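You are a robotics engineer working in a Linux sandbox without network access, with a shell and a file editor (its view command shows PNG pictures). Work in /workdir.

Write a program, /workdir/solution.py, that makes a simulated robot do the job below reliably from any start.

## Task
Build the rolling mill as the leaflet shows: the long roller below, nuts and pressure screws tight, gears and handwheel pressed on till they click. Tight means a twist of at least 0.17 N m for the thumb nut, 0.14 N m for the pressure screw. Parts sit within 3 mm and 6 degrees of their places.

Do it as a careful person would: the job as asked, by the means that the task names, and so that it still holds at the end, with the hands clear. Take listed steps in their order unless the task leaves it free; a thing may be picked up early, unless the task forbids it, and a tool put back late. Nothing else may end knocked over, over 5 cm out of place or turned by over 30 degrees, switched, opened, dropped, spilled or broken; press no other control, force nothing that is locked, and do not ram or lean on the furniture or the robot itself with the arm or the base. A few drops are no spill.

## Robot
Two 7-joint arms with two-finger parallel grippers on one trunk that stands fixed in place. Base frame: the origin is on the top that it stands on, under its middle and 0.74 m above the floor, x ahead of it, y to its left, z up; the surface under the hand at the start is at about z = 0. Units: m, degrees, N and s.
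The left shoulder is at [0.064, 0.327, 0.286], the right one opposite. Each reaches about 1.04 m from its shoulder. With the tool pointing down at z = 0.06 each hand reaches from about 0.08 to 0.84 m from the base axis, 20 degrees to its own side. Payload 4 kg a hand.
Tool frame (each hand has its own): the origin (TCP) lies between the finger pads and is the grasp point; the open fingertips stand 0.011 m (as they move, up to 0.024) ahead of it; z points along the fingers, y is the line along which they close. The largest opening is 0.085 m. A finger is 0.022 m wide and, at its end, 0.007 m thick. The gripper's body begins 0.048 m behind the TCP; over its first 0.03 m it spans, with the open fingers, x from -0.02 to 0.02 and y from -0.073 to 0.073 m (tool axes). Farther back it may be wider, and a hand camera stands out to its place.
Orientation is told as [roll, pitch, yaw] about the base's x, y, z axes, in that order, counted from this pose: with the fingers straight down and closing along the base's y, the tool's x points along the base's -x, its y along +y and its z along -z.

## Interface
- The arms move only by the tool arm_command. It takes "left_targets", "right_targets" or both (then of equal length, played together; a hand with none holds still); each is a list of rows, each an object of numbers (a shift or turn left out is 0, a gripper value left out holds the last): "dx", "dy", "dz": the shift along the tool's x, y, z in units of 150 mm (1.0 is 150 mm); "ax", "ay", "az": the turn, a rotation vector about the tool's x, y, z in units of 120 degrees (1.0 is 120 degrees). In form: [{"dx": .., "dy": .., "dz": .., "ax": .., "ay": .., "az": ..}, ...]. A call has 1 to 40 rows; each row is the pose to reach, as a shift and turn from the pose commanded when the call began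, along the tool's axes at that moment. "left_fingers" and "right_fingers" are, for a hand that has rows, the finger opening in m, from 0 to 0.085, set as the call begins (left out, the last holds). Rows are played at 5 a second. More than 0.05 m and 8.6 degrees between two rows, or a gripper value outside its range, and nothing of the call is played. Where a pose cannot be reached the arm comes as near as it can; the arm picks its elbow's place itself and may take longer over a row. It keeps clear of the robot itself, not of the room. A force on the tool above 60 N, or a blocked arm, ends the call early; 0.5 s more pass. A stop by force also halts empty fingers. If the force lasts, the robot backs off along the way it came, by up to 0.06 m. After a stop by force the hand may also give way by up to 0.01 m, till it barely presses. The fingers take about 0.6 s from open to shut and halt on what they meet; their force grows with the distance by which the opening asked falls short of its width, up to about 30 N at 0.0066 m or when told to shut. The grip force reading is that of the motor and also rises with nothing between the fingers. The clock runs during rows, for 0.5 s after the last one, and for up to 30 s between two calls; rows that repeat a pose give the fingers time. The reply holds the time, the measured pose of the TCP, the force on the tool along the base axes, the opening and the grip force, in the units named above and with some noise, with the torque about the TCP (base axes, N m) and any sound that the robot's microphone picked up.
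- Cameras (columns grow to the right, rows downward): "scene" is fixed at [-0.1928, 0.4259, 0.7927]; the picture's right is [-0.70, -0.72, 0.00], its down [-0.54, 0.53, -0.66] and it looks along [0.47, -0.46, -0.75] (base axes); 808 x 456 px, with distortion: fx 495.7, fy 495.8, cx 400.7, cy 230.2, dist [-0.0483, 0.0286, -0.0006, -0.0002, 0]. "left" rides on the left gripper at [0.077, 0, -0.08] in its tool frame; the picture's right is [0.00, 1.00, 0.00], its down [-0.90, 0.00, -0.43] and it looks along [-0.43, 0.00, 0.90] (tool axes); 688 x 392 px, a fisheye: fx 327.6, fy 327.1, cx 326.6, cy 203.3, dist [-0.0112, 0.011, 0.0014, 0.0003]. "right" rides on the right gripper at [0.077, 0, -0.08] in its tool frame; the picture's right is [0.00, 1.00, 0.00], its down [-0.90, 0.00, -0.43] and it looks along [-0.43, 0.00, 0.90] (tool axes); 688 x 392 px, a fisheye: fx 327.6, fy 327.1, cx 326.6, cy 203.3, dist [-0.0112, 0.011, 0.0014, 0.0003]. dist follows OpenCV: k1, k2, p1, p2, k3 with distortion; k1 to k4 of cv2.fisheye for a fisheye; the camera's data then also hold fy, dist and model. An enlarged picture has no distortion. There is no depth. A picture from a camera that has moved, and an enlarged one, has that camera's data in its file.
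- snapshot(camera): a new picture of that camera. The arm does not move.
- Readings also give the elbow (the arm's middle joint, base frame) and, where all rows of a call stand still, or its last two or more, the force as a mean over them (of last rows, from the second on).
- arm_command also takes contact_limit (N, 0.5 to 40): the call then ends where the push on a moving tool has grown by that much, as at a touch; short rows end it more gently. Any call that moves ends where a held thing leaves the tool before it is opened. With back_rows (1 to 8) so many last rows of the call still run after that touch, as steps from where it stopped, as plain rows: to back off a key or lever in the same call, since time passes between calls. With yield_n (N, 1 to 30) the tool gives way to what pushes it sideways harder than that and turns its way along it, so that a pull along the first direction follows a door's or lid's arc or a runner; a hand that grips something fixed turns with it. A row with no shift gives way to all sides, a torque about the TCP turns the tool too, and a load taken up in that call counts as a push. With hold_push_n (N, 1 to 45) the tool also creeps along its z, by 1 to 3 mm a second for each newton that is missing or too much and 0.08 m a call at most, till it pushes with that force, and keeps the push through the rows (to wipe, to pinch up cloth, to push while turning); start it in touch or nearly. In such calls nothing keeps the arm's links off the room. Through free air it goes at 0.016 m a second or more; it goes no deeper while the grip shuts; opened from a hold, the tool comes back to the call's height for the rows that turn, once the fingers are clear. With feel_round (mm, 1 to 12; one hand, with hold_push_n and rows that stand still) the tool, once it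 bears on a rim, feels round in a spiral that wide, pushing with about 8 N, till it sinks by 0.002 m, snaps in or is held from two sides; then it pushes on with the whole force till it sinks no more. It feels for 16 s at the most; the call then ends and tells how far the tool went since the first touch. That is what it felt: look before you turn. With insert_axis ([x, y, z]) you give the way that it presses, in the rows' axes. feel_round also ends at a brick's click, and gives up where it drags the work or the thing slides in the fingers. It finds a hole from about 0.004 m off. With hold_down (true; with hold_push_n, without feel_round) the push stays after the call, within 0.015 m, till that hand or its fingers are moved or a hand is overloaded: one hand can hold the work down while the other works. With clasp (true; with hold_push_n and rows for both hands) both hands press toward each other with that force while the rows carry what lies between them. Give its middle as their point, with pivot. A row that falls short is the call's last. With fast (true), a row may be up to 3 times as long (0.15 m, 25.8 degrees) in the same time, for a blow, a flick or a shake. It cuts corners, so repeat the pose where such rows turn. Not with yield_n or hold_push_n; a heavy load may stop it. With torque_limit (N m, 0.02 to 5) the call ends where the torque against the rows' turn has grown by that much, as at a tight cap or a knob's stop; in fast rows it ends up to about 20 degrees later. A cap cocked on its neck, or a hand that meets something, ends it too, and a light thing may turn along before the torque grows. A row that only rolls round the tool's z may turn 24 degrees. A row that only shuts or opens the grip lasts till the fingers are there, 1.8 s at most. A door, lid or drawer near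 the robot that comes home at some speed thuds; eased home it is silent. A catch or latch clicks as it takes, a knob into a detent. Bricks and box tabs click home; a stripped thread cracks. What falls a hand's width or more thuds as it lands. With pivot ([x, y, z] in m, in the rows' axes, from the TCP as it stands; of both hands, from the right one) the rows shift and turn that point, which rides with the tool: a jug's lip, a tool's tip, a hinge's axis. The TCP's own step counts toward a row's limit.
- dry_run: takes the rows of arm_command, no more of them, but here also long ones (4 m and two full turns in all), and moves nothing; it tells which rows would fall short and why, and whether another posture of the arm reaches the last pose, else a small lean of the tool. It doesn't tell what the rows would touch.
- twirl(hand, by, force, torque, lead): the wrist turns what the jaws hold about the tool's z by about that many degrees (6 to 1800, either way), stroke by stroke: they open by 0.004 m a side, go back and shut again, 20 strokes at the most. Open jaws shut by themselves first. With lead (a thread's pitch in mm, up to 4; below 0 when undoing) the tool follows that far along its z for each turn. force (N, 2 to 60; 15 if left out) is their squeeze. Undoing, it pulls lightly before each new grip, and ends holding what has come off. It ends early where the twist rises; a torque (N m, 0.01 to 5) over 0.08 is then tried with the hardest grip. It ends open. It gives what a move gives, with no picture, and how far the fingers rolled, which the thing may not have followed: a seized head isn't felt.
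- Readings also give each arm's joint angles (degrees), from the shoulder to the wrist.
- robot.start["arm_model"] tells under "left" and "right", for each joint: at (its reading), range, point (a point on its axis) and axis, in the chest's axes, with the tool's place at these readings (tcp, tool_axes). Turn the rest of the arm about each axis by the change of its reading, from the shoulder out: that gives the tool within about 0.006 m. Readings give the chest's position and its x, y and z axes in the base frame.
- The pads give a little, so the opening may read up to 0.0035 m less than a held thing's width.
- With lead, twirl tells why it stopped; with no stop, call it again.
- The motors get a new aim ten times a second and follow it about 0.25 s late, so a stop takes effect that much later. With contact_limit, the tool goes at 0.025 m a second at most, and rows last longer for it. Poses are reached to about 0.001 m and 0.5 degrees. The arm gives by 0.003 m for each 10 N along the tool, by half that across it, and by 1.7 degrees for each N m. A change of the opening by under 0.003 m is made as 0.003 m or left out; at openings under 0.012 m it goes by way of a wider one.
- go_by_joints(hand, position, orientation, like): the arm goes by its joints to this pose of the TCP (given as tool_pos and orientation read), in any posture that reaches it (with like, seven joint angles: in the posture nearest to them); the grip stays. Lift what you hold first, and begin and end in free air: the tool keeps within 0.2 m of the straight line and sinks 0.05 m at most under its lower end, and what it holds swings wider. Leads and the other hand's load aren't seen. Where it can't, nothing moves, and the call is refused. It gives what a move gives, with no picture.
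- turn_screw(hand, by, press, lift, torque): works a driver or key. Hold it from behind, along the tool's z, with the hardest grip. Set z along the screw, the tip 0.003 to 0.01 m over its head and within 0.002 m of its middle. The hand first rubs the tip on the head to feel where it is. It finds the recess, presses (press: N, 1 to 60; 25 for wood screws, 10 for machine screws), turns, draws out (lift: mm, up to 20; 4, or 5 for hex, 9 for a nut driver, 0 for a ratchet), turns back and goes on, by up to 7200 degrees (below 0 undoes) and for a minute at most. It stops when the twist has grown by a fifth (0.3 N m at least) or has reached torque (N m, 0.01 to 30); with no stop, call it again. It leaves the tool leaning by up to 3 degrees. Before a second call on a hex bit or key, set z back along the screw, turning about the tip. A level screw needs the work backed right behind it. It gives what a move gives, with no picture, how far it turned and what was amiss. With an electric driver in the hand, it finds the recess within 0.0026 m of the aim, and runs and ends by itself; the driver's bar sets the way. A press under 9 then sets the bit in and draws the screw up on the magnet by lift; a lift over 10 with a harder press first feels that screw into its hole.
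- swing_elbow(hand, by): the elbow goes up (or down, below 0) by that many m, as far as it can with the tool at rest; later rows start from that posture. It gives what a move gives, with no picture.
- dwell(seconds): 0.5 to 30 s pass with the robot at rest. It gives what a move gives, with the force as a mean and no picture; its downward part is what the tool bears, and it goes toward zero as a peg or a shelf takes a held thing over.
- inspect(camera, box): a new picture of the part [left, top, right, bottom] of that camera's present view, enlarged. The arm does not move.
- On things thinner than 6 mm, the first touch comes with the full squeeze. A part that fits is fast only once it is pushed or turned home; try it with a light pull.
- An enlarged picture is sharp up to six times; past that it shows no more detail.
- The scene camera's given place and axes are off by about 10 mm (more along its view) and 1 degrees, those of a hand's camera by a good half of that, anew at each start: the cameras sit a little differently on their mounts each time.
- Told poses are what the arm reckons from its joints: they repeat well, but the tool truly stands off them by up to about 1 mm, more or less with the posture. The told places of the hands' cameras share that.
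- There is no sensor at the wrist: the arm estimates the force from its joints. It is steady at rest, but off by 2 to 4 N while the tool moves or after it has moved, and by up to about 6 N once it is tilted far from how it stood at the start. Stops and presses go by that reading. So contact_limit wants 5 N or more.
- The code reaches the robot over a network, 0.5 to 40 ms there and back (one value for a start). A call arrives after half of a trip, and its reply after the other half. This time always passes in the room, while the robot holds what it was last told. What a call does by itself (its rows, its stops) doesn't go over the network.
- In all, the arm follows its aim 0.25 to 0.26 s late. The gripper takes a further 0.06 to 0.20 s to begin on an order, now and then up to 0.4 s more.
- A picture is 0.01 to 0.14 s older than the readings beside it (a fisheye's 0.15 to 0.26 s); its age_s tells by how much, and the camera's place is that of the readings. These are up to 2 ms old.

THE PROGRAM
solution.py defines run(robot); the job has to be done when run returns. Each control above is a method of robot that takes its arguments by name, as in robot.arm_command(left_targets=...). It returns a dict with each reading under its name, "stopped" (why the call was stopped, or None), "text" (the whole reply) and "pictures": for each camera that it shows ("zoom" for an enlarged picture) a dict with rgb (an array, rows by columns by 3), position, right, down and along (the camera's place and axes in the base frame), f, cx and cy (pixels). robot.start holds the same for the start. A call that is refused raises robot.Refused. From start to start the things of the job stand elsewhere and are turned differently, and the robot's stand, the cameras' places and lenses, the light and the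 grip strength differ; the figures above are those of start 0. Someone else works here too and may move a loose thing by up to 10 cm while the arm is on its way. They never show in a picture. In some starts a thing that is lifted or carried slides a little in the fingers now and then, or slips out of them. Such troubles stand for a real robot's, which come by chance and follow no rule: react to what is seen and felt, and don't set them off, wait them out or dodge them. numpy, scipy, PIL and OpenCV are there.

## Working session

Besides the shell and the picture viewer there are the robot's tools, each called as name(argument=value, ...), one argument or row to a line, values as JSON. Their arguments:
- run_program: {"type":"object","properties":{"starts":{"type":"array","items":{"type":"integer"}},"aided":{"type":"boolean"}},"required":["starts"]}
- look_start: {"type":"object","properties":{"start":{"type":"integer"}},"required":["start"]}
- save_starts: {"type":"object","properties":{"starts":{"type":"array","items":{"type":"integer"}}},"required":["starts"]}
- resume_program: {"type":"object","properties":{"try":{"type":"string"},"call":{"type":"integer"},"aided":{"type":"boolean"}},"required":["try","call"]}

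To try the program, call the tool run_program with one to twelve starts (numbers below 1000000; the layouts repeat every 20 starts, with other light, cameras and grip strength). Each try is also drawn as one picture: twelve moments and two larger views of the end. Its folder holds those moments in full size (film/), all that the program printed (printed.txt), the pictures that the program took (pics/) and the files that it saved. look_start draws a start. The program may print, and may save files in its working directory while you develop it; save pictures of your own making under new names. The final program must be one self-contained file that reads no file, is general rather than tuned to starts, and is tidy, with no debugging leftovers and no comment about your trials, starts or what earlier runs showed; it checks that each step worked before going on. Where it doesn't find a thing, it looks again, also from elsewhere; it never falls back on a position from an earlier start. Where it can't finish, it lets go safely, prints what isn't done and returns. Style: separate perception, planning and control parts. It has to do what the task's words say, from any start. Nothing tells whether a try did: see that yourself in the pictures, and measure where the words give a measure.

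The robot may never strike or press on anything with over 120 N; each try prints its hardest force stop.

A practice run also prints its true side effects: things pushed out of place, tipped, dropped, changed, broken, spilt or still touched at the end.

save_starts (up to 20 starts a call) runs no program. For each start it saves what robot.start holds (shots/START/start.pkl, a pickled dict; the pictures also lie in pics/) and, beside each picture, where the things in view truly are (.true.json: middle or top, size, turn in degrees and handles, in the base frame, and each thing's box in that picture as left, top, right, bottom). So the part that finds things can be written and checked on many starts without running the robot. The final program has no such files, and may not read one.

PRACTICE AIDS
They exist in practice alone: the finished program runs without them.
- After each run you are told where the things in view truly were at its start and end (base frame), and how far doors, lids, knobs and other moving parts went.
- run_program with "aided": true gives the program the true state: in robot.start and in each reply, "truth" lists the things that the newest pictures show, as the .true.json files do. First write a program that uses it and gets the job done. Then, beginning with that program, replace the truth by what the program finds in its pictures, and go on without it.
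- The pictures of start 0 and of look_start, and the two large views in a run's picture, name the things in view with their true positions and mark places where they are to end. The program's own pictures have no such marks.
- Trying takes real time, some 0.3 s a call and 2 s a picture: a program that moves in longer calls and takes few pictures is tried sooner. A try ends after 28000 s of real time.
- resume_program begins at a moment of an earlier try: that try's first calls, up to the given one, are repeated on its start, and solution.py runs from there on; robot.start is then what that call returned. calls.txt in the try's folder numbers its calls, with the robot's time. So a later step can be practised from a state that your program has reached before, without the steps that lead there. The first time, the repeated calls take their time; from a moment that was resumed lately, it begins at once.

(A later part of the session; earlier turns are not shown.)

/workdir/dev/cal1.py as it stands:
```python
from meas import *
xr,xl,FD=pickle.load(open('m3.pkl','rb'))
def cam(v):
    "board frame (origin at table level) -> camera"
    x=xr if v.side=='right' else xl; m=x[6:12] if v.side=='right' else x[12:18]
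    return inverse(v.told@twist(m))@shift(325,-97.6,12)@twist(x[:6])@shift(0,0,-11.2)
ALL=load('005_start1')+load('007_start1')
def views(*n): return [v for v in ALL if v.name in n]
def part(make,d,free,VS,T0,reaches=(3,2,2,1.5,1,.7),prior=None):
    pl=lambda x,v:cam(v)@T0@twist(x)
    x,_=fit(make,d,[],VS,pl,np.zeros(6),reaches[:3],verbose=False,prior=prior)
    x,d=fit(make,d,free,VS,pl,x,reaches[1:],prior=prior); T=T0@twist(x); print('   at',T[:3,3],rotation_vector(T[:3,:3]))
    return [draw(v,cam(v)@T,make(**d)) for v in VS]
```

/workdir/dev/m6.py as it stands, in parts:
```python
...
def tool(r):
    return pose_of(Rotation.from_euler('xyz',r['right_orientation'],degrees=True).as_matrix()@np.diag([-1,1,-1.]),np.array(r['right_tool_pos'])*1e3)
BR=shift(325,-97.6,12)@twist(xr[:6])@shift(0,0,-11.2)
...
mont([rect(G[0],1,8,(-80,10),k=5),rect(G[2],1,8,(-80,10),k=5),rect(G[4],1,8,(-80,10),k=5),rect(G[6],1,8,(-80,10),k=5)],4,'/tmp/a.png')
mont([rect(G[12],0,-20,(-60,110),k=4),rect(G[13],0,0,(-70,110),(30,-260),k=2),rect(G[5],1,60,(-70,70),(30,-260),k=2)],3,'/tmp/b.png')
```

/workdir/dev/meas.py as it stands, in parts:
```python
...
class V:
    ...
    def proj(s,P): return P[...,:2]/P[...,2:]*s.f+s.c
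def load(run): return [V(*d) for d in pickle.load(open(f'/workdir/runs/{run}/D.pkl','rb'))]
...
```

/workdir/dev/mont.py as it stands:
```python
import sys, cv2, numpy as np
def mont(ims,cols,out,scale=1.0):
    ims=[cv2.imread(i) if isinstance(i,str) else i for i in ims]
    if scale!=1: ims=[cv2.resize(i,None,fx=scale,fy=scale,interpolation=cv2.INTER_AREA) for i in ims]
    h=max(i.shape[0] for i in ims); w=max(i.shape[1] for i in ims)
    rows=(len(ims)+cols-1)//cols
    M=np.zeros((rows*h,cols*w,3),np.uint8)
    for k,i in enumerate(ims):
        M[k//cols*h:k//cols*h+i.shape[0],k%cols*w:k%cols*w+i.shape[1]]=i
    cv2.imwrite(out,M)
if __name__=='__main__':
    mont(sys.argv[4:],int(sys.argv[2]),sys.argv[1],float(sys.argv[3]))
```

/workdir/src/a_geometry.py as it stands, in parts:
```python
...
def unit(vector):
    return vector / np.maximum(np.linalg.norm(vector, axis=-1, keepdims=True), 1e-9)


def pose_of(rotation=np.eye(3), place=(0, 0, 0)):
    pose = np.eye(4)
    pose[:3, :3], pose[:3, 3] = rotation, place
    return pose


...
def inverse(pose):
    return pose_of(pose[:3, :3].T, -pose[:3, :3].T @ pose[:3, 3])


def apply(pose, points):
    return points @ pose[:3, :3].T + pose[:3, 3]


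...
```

View /tmp/a.png

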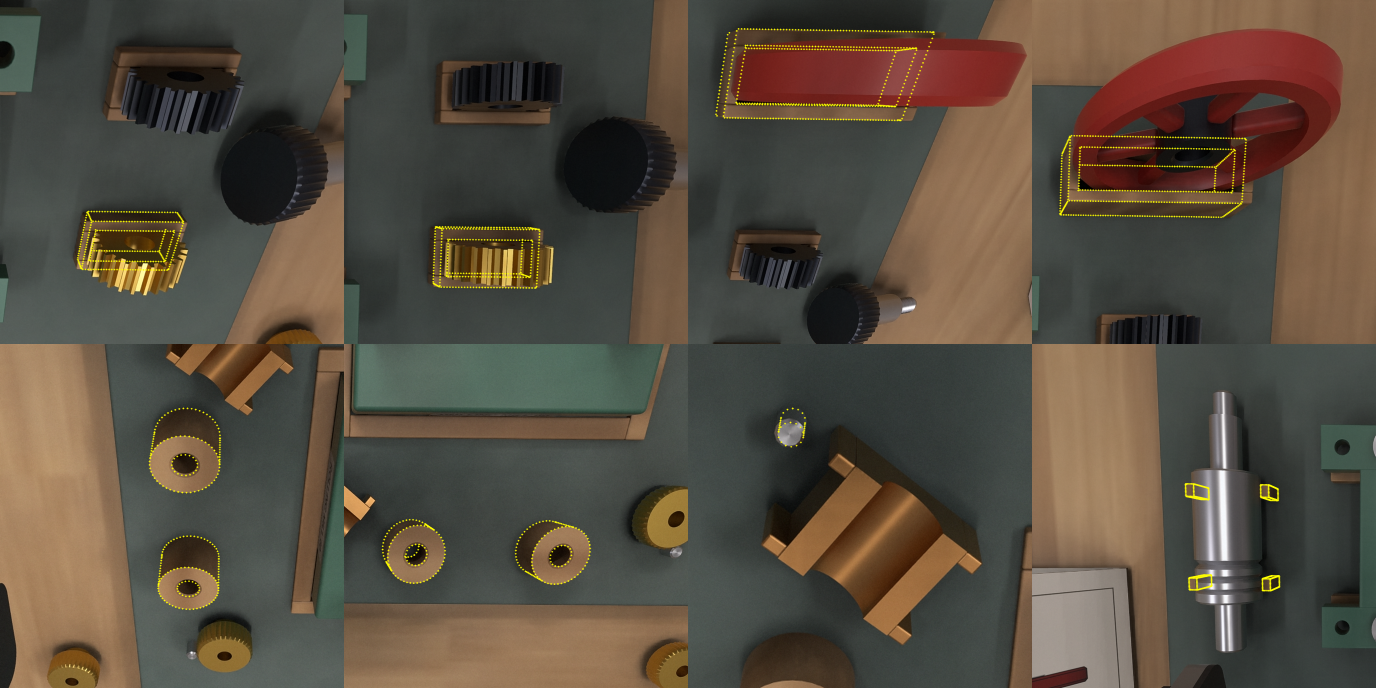

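run_program(
  starts=[1],
)

```text
start 1: the program ran to its end; ended at 36 s after 25 calls; force stops 0; side effects: none; picture: runs/008_start1/film.png
truly, at the start (base frame, m): short bearing block middle [0.232, -0.033, 0.019], turned 51.0 degrees; tall bearing block middle [0.122, 0.023, 0.015], turned 90.0 degrees; short bearing block middle [0.23, 0.172, 0.019], turned -90.0 degrees; short bearing block middle [0.306, 0.246, 0.013], turned 114.0 degrees; tall bearing block middle [0.32, 0.121, 0.027], turned -99.0 degrees; short bearing block middle [0.292, 0.172, 0.019], turned -90.0 degrees; long roller middle [0.38, 0.108, 0.027], turned 180.0 degrees; short roller middle [0.4, -0.304, 0.027], turned 180.0 degrees; top bridge middle [0.323, -0.298, 0.027], turned -90.0 degrees; brass gear middle [0.245, -0.274, 0.027], turned 180.0 degrees; black gear middle [0.245, -0.329, 0.027], turned 180.0 degrees; handwheel middle [0.245, -0.39, 0.05], turned 180.0 degrees; thumb nut middle [0.232, -0.177, 0.02], turned -167.0 degrees; pressure screw middle [0.19, -0.304, 0.02], turned 178.0 degrees; thumb nut middle [0.157, -0.214, 0.008], turned -7.0 degrees; pressure screw middle [0.128, 0.107, 0.01], turned 89.0 degrees
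truly, at the end (base frame, m): short bearing block middle [0.232, -0.033, 0.019], turned 51.0 degrees; tall bearing block middle [0.122, 0.023, 0.015], turned 90.0 degrees; short bearing block middle [0.23, 0.172, 0.019], turned -90.0 degrees; short bearing block middle [0.306, 0.246, 0.013], turned 114.0 degrees; tall bearing block middle [0.32, 0.121, 0.027], turned -99.0 degrees; short bearing block middle [0.292, 0.172, 0.019], turned -90.0 degrees; long roller middle [0.38, 0.108, 0.027], turned 180.0 degrees; short roller middle [0.4, -0.304, 0.027], turned 180.0 degrees; top bridge middle [0.323, -0.298, 0.027], turned -90.0 degrees; brass gear middle [0.245, -0.274, 0.027], turned 180.0 degrees; black gear middle [0.245, -0.329, 0.027], turned 180.0 degrees; handwheel middle [0.245, -0.39, 0.05], turned 180.0 degrees; thumb nut middle [0.232, -0.177, 0.02], turned -167.0 degrees; pressure screw middle [0.19, -0.304, 0.02], turned 178.0 degrees; thumb nut middle [0.157, -0.214, 0.008], turned -7.0 degrees; pressure screw middle [0.128, 0.107, 0.01], turned 89.0 degrees
 sim 3.5 real 1.5 err [-0.2 -0.3 -0.5] 0.22 q [-13.  12.   0.  83.  -0.  85. 103.] dq [-1.   0.2 -1.1 -0.   0.3  0.1 -0.1] None
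top sim 2.3 real 1.0 err [-0.1  0.1  0.2] 0.32 q [ 38.  15.   0.  93.  -9.  85. 144.] dq [-2.1  0.  -2.7  0.   0.8 -0.2 -0.5] None
top sim 3.1 real 0.9 err [ 0.2  0.4 -0.2] 0.28 q [ 59.  47.   0.  39. -13. 102. 119.] dq [ 0.1  0.1  0.3 -0.2  0.1  0.2  0.2] None
pole sim 9.1 real 3.1 err [-0.2 -0.2 -0.2] 0.27 q [ 51.  20.   0.  95. -12.  75. -47.] dq [-0.3  0.1 -0.4 -0.1  0.3 -0.   0.1] None
pole sim 2.8 real 1.0 err [ 0.6 -0.1 -0.5] 0.23 q [ 36.  32.   0. 103. -53.  62. -53.] dq [-0.6  0.2 -0.6 -0.2  0.5 -0.1 -0.4] None
leaf sim 3.2 real 1.0 err [-0.1 -0.1 -0.3] 0.35 q [-20.  29.   0. 109. -46.  68. -42.] dq [ 0.4  0.1  0.9  0.1 -0.3  0.4  0.8] None
leaf sim 5.4 real 1.4 err [0.1 0.  0.1] 0.14 q [  10.  -16.    0.  129.  -22.   43. -137.] dq [-2.8  0.1 -1.9 -0.1 -1.   0.5  1.3] None
```

```bash
cd /workdir/dev && cat > m8.py <<'EOF'
from cal1 import *
G=load('008_start1')
def rect(v,z,xl=(-340,260),yl=(-400,400),k=1.4):
    T=cam(v)
    y,x=np.meshgrid(np.arange(yl[1],yl[0],-1/k),np.arange(xl[1],xl[0],-1/k))
    P=np.stack([x,y,0*x+z],-1); Pc=apply(T,P)
    u=v.proj(Pc).astype(np.float32); u[Pc[...,2]<0]=-1; im=cv2.remap(v.rgb[:,:,::-1],u[...,0],u[...,1],cv2.INTER_LINEAR)
    return im
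def grid(im,xl=(-340,260),yl=(-400,400),k=1.4):
    o=im.copy()
    for g in range(-400,400,50):
        cv2.line(o,(int((yl[1]-g)*k),0),(int((yl[1]-g)*k),2000),(0,0,255),1); cv2.line(o,(0,int((xl[1]-g)*k)),(2000,int((xl[1]-g)*k)),(0,0,255),1)
        for q in (im,o): cv2.putText(q,str(g),(int((yl[1]-g)*k),12),0,.4,(0,255,255)); cv2.putText(q,str(g),(0,int((xl[1]-g)*k)),0,.4,(0,255,255))
    return cv2.addWeighted(im,.65,o,.35,0)
a,b=rect(G[1],12),rect(G[3],12); a[:,560:]=b[:,560:]
cv2.imwrite('/tmp/a.png',grid(a))
mont([G[i].rgb[:,:,::-1] for i in (4,6,8,10)],4,'/tmp/b.png',0.65)
EOF
python3 m8.py
```

```text
(no output)
```

View /tmp/a.png

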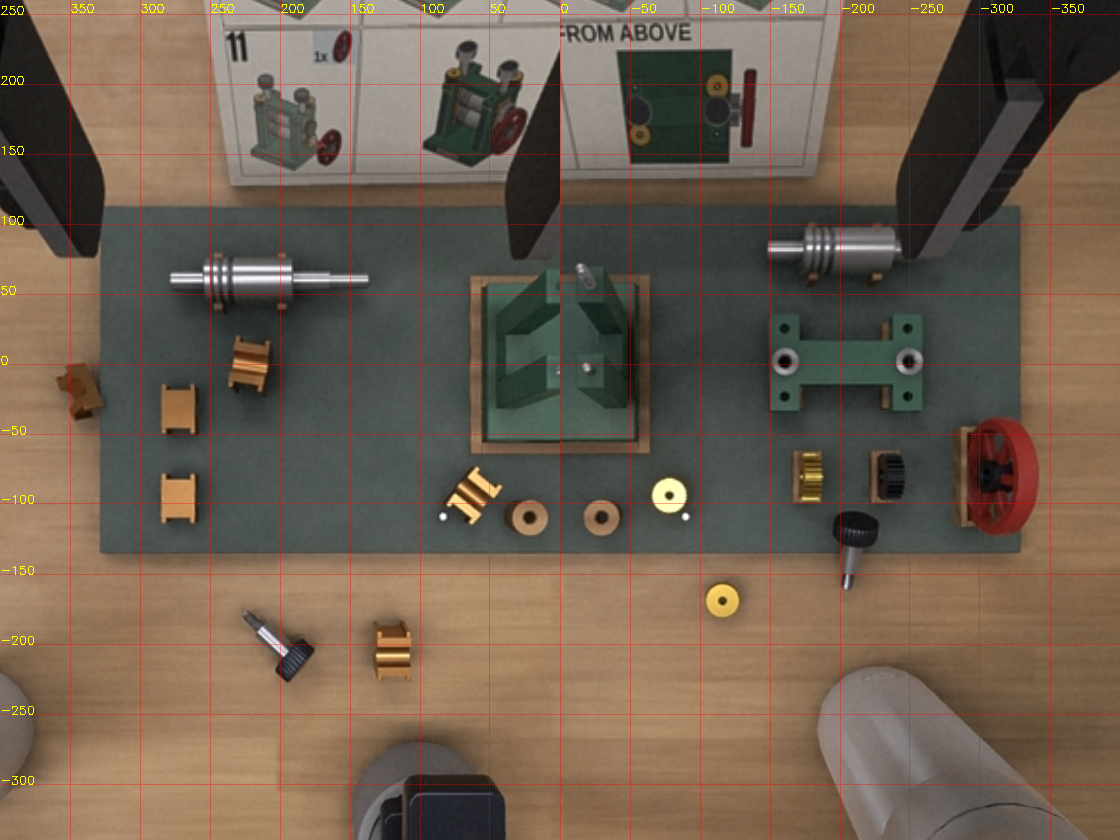

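View /tmp/b.png

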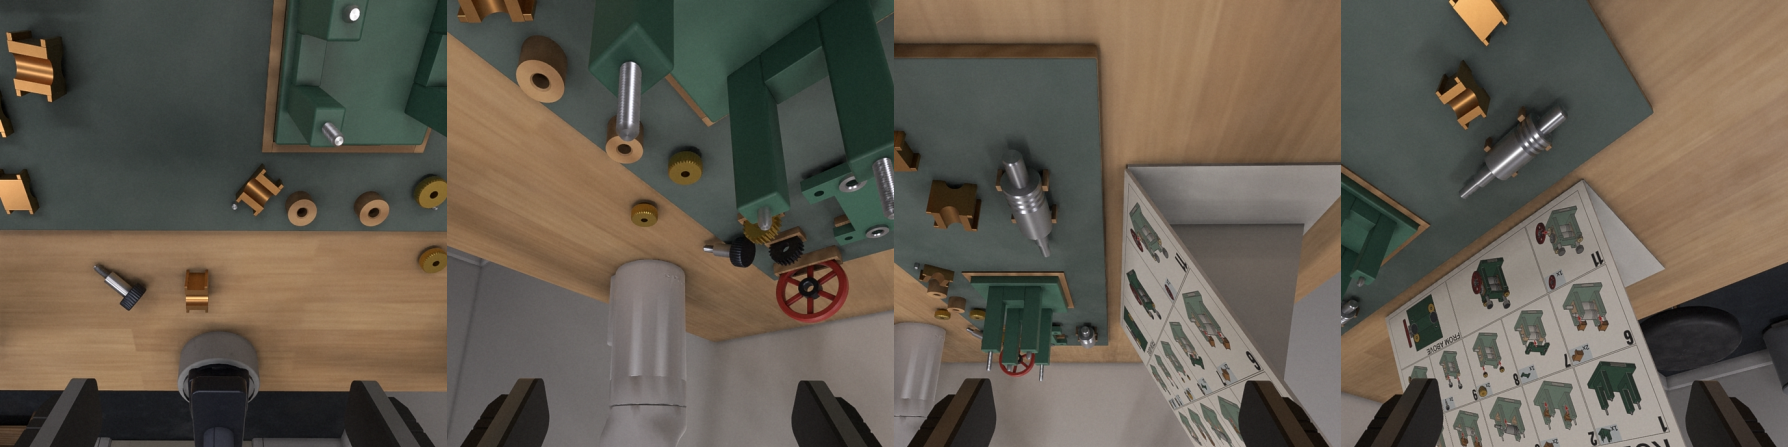

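```bash
cd /workdir/dev && cat > m9.py <<'EOF'
from cal1 import *
G=load('008_start1')
def ray(v,u): T=inverse(cam(v)); return T[:3,3],T[:3,:3]@np.r_[(np.array(u)-v.c)/v.f,1]
for u in [(1127,167),(1300,446)]:
    o,d=ray(G[8],((u[0]-894)/.65,u[1]/.65)); print(o+d*(236-o[1])/d[1])
def sray(s,u):
    p=pickle.load(open(f'../shots/{s}/start.pkl','rb'))['pictures']['scene']
    n=cv2.undistortPoints(np.array([[u]],float),np.array([[p['f'],0,p['cx']],[0,p['fy'],p['cy']],[0,0,1]]),p['dist'])[0,0]
    return p['position']*1e3,unit(n[0]*p['right']+n[1]*p['down']+p['along'])
def tri(rs):
    A=sum(np.eye(3)-np.outer(d,d) for o,d in rs); b=sum((np.eye(3)-np.outer(d,d))@o for o,d in rs); return np.linalg.solve(A,b)
print('bracket front-left top',tri([sray(0,(468,286)),sray(1,(361,340)),sray(2,(474,262)),sray(4,(412,351)),sray(7,(294,268))]))
print('bracket front-right top',tri([sray(0,(483,271)),sray(1,(391,339)),sray(2,(486,247)),sray(4,(444,349)),sray(7,(312,283))]))
# leaflet bottom corners in several starts
for s,a,b in [(0,(272,233),(415,149)),(1,(313,153),(511,151)),(2,(272,234),(398,139)),(4,(283,177),(479,168)),(5,(369,120),(544,178)),(7,(390,156),(538,240)),(10,(339,170),(491,167))]:
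    import json
    t=[t for t in json.load(open(f'../shots/{s}/pics/000_scene.true.json'))['things'] if t['name']=='top bridge'][0]['centre']; c=np.array([t[0]*1e3+2,t[1]*1e3+200,0])
    print(s,[ (lambda o,d:o-d*o[2]/d[2]-c)(*sray(s,u)) for u in (a,b)])
for s,u,y in [(1,(289,12),137),(4,(490,24),-130),(10,(325,60),237),(10,(505,57),-180)]:
    o,d=sray(s,u); print(s,o,o+d*(y-o[1])/d[1])
for s in range(20):
    st=pickle.load(open(f'../shots/{s}/start.pkl','rb')); print(s,st['left_tool_pos'],st['left_joint angles'],st['right_tool_pos'],st['right_joint angles'],np.round(np.array(st['arm_model']['left']['axis'][0])[2]),np.round(np.array(st['arm_model']['right']['axis'][0])[2]),st['pictures']['scene']['position'])
EOF
python3 m9.py
```

```text
[134.46 236.     1.42]
[235.83 236.   206.89]
bracket front-left top [ 70.45  30.27 103.68]
bracket front-right top [ 72.51 -18.66  98.54]
0 [array([162.3 , 190.57,  -0.  ]), array([ 143.78, -222.26,    0.  ])]
1 [array([142.45, 243.73,   0.  ]), array([ 139.73, -181.4 ,    0.  ])]
2 [array([175.06, 268.39,   0.  ]), array([ 126.27, -143.26,   -0.  ])]
4 [array([151.03, 216.79,   0.  ]), array([ 130.82, -200.39,    0.  ])]
5 [array([171.77, 207.51,   0.  ]), array([ 140.93, -218.55,    0.  ])]
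7 [array([130.49, 195.44,   0.  ]), array([ 190.85, -205.73,    0.  ])]
10 [array([144.06, 187.25,   0.  ]), array([ 130.69, -238.91,    0.  ])]
1 [ 51.4 -35.  995.5] [588.36 137.   301.12]
4 [-61.1  71.8 939.1] [ 528.61 -130.    334.58]
10 [-84.5  43.5 991.6] [825.61 237.   -26.69]
10 [-84.5  43.5 991.6] [ 434.84 -180.    398.62]
0 [0.3855, 0.2511, 0.3752] [124.4, -29.2, 75.6, 92.6, 28.4, 94.6, 131.7] [0.4507, -0.093, 0.2979] [11.0, 24.1, -30.5, 81.1, 11.9, 78.2, 138.0] -1.0 1.0 [-0.19  0.43  0.79]
1 [0.4349, 0.1498, 0.3533] [0.2, 17.6, -35.5, 80.4, 10.1, 85.3, 144.5] [0.481, -0.2534, 0.3174] [-29.3, 28.1, -63.1, 83.5, 25.0, 83.5, 146.2] -1.0 1.0 [ 0.05 -0.04  1.  ]
2 [0.4581, 0.2928, 0.2806] [-41.6, 30.6, -72.9, 93.6, 29.9, 78.3, 144.6] [0.3676, -0.0801, 0.3554] [27.5, 12.2, -14.6, 84.1, 3.1, 84.1, 137.9] -1.0 1.0 [-0.05  0.43  0.88]
3 [0.4012, 0.2247, 0.3603] [-10.7, 8.0, -32.3, 89.3, 4.4, 83.9, 158.2] [0.3635, -0.0967, 0.3644] [21.7, 10.5, -19.3, 84.9, 3.4, 85.2, 139.0] -1.0 1.0 [ 0.07 -0.05  0.99]
4 [0.4066, 0.215, 0.2949] [-8.5, 11.3, -32.2, 98.2, 6.4, 72.2, 154.9] [0.4246, -0.1785, 0.3646] [-13.3, 16.6, -48.8, 82.1, 12.5, 86.8, 145.0] -1.0 1.0 [-0.06  0.07  0.94]
5 [0.4478, 0.1043, 0.3212] [12.4, 21.4, -26.3, 79.7, 9.5, 80.9, 141.4] [0.4915, -0.2335, 0.2986] [-26.3, 32.1, -65.2, 83.6, 29.2, 82.4, 140.7] -1.0 1.0 [ 0.03 -0.1   1.03]
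6 [0.4643, 0.4221, 0.3441] [34.0, 22.8, 70.2, 84.9, -21.5, 87.1, -144.3] [0.3749, -0.0312, 0.3421] [42.2, 16.9, -1.6, 79.8, 0.5, 83.3, 136.2] -1.0 1.0 [0.   0.13 1.1 ]
7 [0.4443, 0.118, 0.2989] [3.1, 22.8, -37.9, 84.5, 14.2, 77.4, 138.1] [0.4687, -0.2755, 0.3589] [-37.8, 30.5, -77.4, 79.8, 29.8, 92.4, 143.7] -1.0 1.0 [-0.13 -0.47  0.85]
8 [0.4246, 0.1761, 0.3663] [-19.8, 20.6, -61.9, 81.4, 18.2, 88.7, 139.0] [0.4042, -0.2188, 0.3717] [-37.1, 19.1, -75.4, 86.2, 18.5, 88.7, 142.2] -1.0 1.0 [0.09 0.21 0.98]
9 [0.4208, 0.1852, 0.3011] [0.0, 13.9, -27.6, 93.4, 6.6, 74.3, 151.4] [0.4353, -0.1474, 0.3296] [-2.8, 19.1, -40.2, 84.0, 12.2, 81.3, 142.1] -1.0 1.0 [-0.18  0.45  0.81]
10 [0.3919, 0.2411, 0.3757] [-2.0, 4.8, -18.5, 89.2, 1.5, 86.2, 163.5] [0.4538, -0.0767, 0.374] [22.3, 22.5, -16.9, 67.0, 6.4, 91.4, 142.1] -1.0 1.0 [-0.08  0.04  0.99]
11 [0.5082, 0.4506, 0.3099] [17.1, 26.6, 51.7, 80.3, -20.8, 83.0, -145.8] [0.4503, -0.0919, 0.3097] [16.6, 22.4, -22.2, 79.7, 8.4, 79.5, 141.3] -1.0 1.0 [-0.11 -0.36  0.95]
12 [0.4207, 0.4639, 0.3641] [28.1, 14.2, 63.5, 86.8, -12.7, 86.6, -144.6] [0.3752, -0.0256, 0.3504] [43.8, 17.3, 0.0, 77.7, 0.0, 85.0, 136.2] -1.0 1.0 [-0.22 -0.37  0.81]
13 [0.4422, 0.1243, 0.2815] [8.1, 21.1, -28.5, 88.0, 10.3, 73.5, 142.2] [0.4771, -0.2606, 0.3011] [-34.3, 32.8, -72.7, 86.7, 31.4, 83.4, 140.6] -1.0 1.0 [-0.16  0.38  0.78]
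14 [0.3821, 0.4971, 0.3353] [-0.8, 7.4, 31.1, 94.2, -3.8, 79.4, -147.6] [0.3764, 0.0095, 0.3232] [46.6, 21.3, -0.3, 77.0, 0.1, 81.7, 133.0] -1.0 1.0 [-0.22 -0.32  0.85]
15 [0.4726, 0.2687, 0.3242] [-29.0, 23.2, -55.5, 84.6, 19.2, 82.2, 153.1] [0.3677, -0.0792, 0.3289] [27.1, 12.9, -15.3, 88.3, 3.5, 79.3, 137.4] -1.0 1.0 [-0.15  0.42  0.83]
16 [0.4691, 0.274, 0.344] [-36.7, 28.9, -72.6, 82.0, 27.4, 88.8, 145.7] [0.4254, -0.1747, 0.3026] [-11.1, 18.3, -45.8, 91.4, 13.4, 75.9, 143.4] -1.0 1.0 [-0.24 -0.41  0.81]
17 [0.3692, 0.0731, 0.3709] [34.1, 12.4, -7.0, 80.8, 1.5, 87.0, 138.9] [0.4188, -0.1894, 0.3575] [-16.3, 15.4, -49.6, 84.9, 11.7, 85.0, 146.9] -1.0 1.0 [-0.19  0.45  0.66]
18 [0.4182, 0.1913, 0.3358] [-28.8, 24.5, -73.7, 88.4, 23.6, 84.8, 134.3] [0.353, -0.1289, 0.3691] [11.9, 7.1, -25.7, 88.2, 3.0, 85.5, 142.3] -1.0 1.0 [-0.18 -0.4   0.82]
19 [0.4674, 0.2773, 0.3178] [-29.9, 21.9, -53.6, 86.7, 17.7, 80.3, 155.3] [0.4378, -0.141, 0.329] [-2.3, 20.1, -41.2, 83.1, 13.2, 81.8, 140.9] -1.0 1.0 [ 0.04 -0.01  1.03]
```

```bash
cd /workdir/dev && cat > m10.py <<'EOF'
from meas import *
ims=[]
for s in range(20):
    st=pickle.load(open(f'../shots/{s}/start.pkl','rb')); o=[]
    for k in('left','right'):
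        p=st['pictures'][k]; T=pose_of(Rotation.from_euler('xyz',st[k+'_orientation'],degrees=True).as_matrix()@np.diag([-1,1,-1.]),np.array(st[k+'_tool_pos'])*1e3)
        M=inverse(T)@pose_of(np.array([p['right'],p['down'],p['along']]).T,p['position']*1e3)
        o.append((M[:3,3].round(1),M[:3,2].round(3),p['f'],p['cx'],p['cy'],p['rgb'].shape[:2]))
    if s%3==0: print(s,*o[0],'|',*o[1])
    ims.append(st['pictures']['right']['rgb'][:200,100:560,::-1])
mont(ims,4,'/tmp/a.png',0.9)
src=open('m9.py').read(); exec(src[src.index('def sray'):src.index("print('bracket")])
for s,a,b in [(1,(363,385),(389,385)),(4,(419,395),(447,393))]:
    print([(lambda o,d:o+d*(100-o[2])/d[2])(*sray(s,u)) for u in (a,b)])
print(tri([sray(0,(514,304)),sray(2,(513,272)),sray(7,(270,296)),sray(9,(459,318))]))
EOF
python3 m10.py
```

```text
0 [ 76.6   0.3 -80.9] [-0.43  0.    0.9 ] 327.6 326.6 203.3 (392, 688) | [ 76.6  -0.3 -80.6] [-0.43  0.    0.9 ] 327.6 326.6 203.3 (392, 688)
3 [ 76.7   0.1 -80.9] [-0.43 -0.    0.9 ] 327.6 326.6 203.3 (392, 688) | [ 76.7  -0.5 -80.5] [-0.43  0.    0.9 ] 327.6 326.6 203.3 (392, 688)
6 [ 77.   -0.4 -81.1] [-0.43  0.    0.9 ] 327.6 326.6 203.3 (392, 688) | [ 76.9  -0.1 -80.6] [-0.43  0.    0.9 ] 327.6 326.6 203.3 (392, 688)
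9 [ 76.8   0.  -81.1] [-0.43 -0.    0.9 ] 327.6 326.6 203.3 (392, 688) | [ 76.6  -0.3 -80.5] [-0.43 -0.    0.9 ] 327.6 326.6 203.3 (392, 688)
12 [ 77.   -0.2 -81. ] [-0.43  0.    0.9 ] 327.6 326.6 203.3 (392, 688) | [ 76.9  -0.1 -80.7] [-0.43  0.    0.9 ] 327.6 326.6 203.3 (392, 688)
15 [ 77.2  -0.1 -81.2] [-0.43 -0.    0.9 ] 327.6 326.6 203.3 (392, 688) | [ 77.9  -0.3 -80.2] [-0.43 -0.    0.9 ] 327.6 326.6 203.3 (392, 688)
18 [ 77.2   0.2 -81.1] [-0.43  0.    0.9 ] 327.6 326.6 203.3 (392, 688) | [ 77.1   0.3 -80.4] [-0.43 -0.    0.9 ] 327.6 326.6 203.3 (392, 688)
[array([ -4.92,  31.16, 100.  ]), array([ -5.66, -13.81, 100.  ])]
[array([  0.96,  36.19, 100.  ]), array([ -0.56,  -8.73, 100.  ])]
[  0.48  -3.58 115.58]
```

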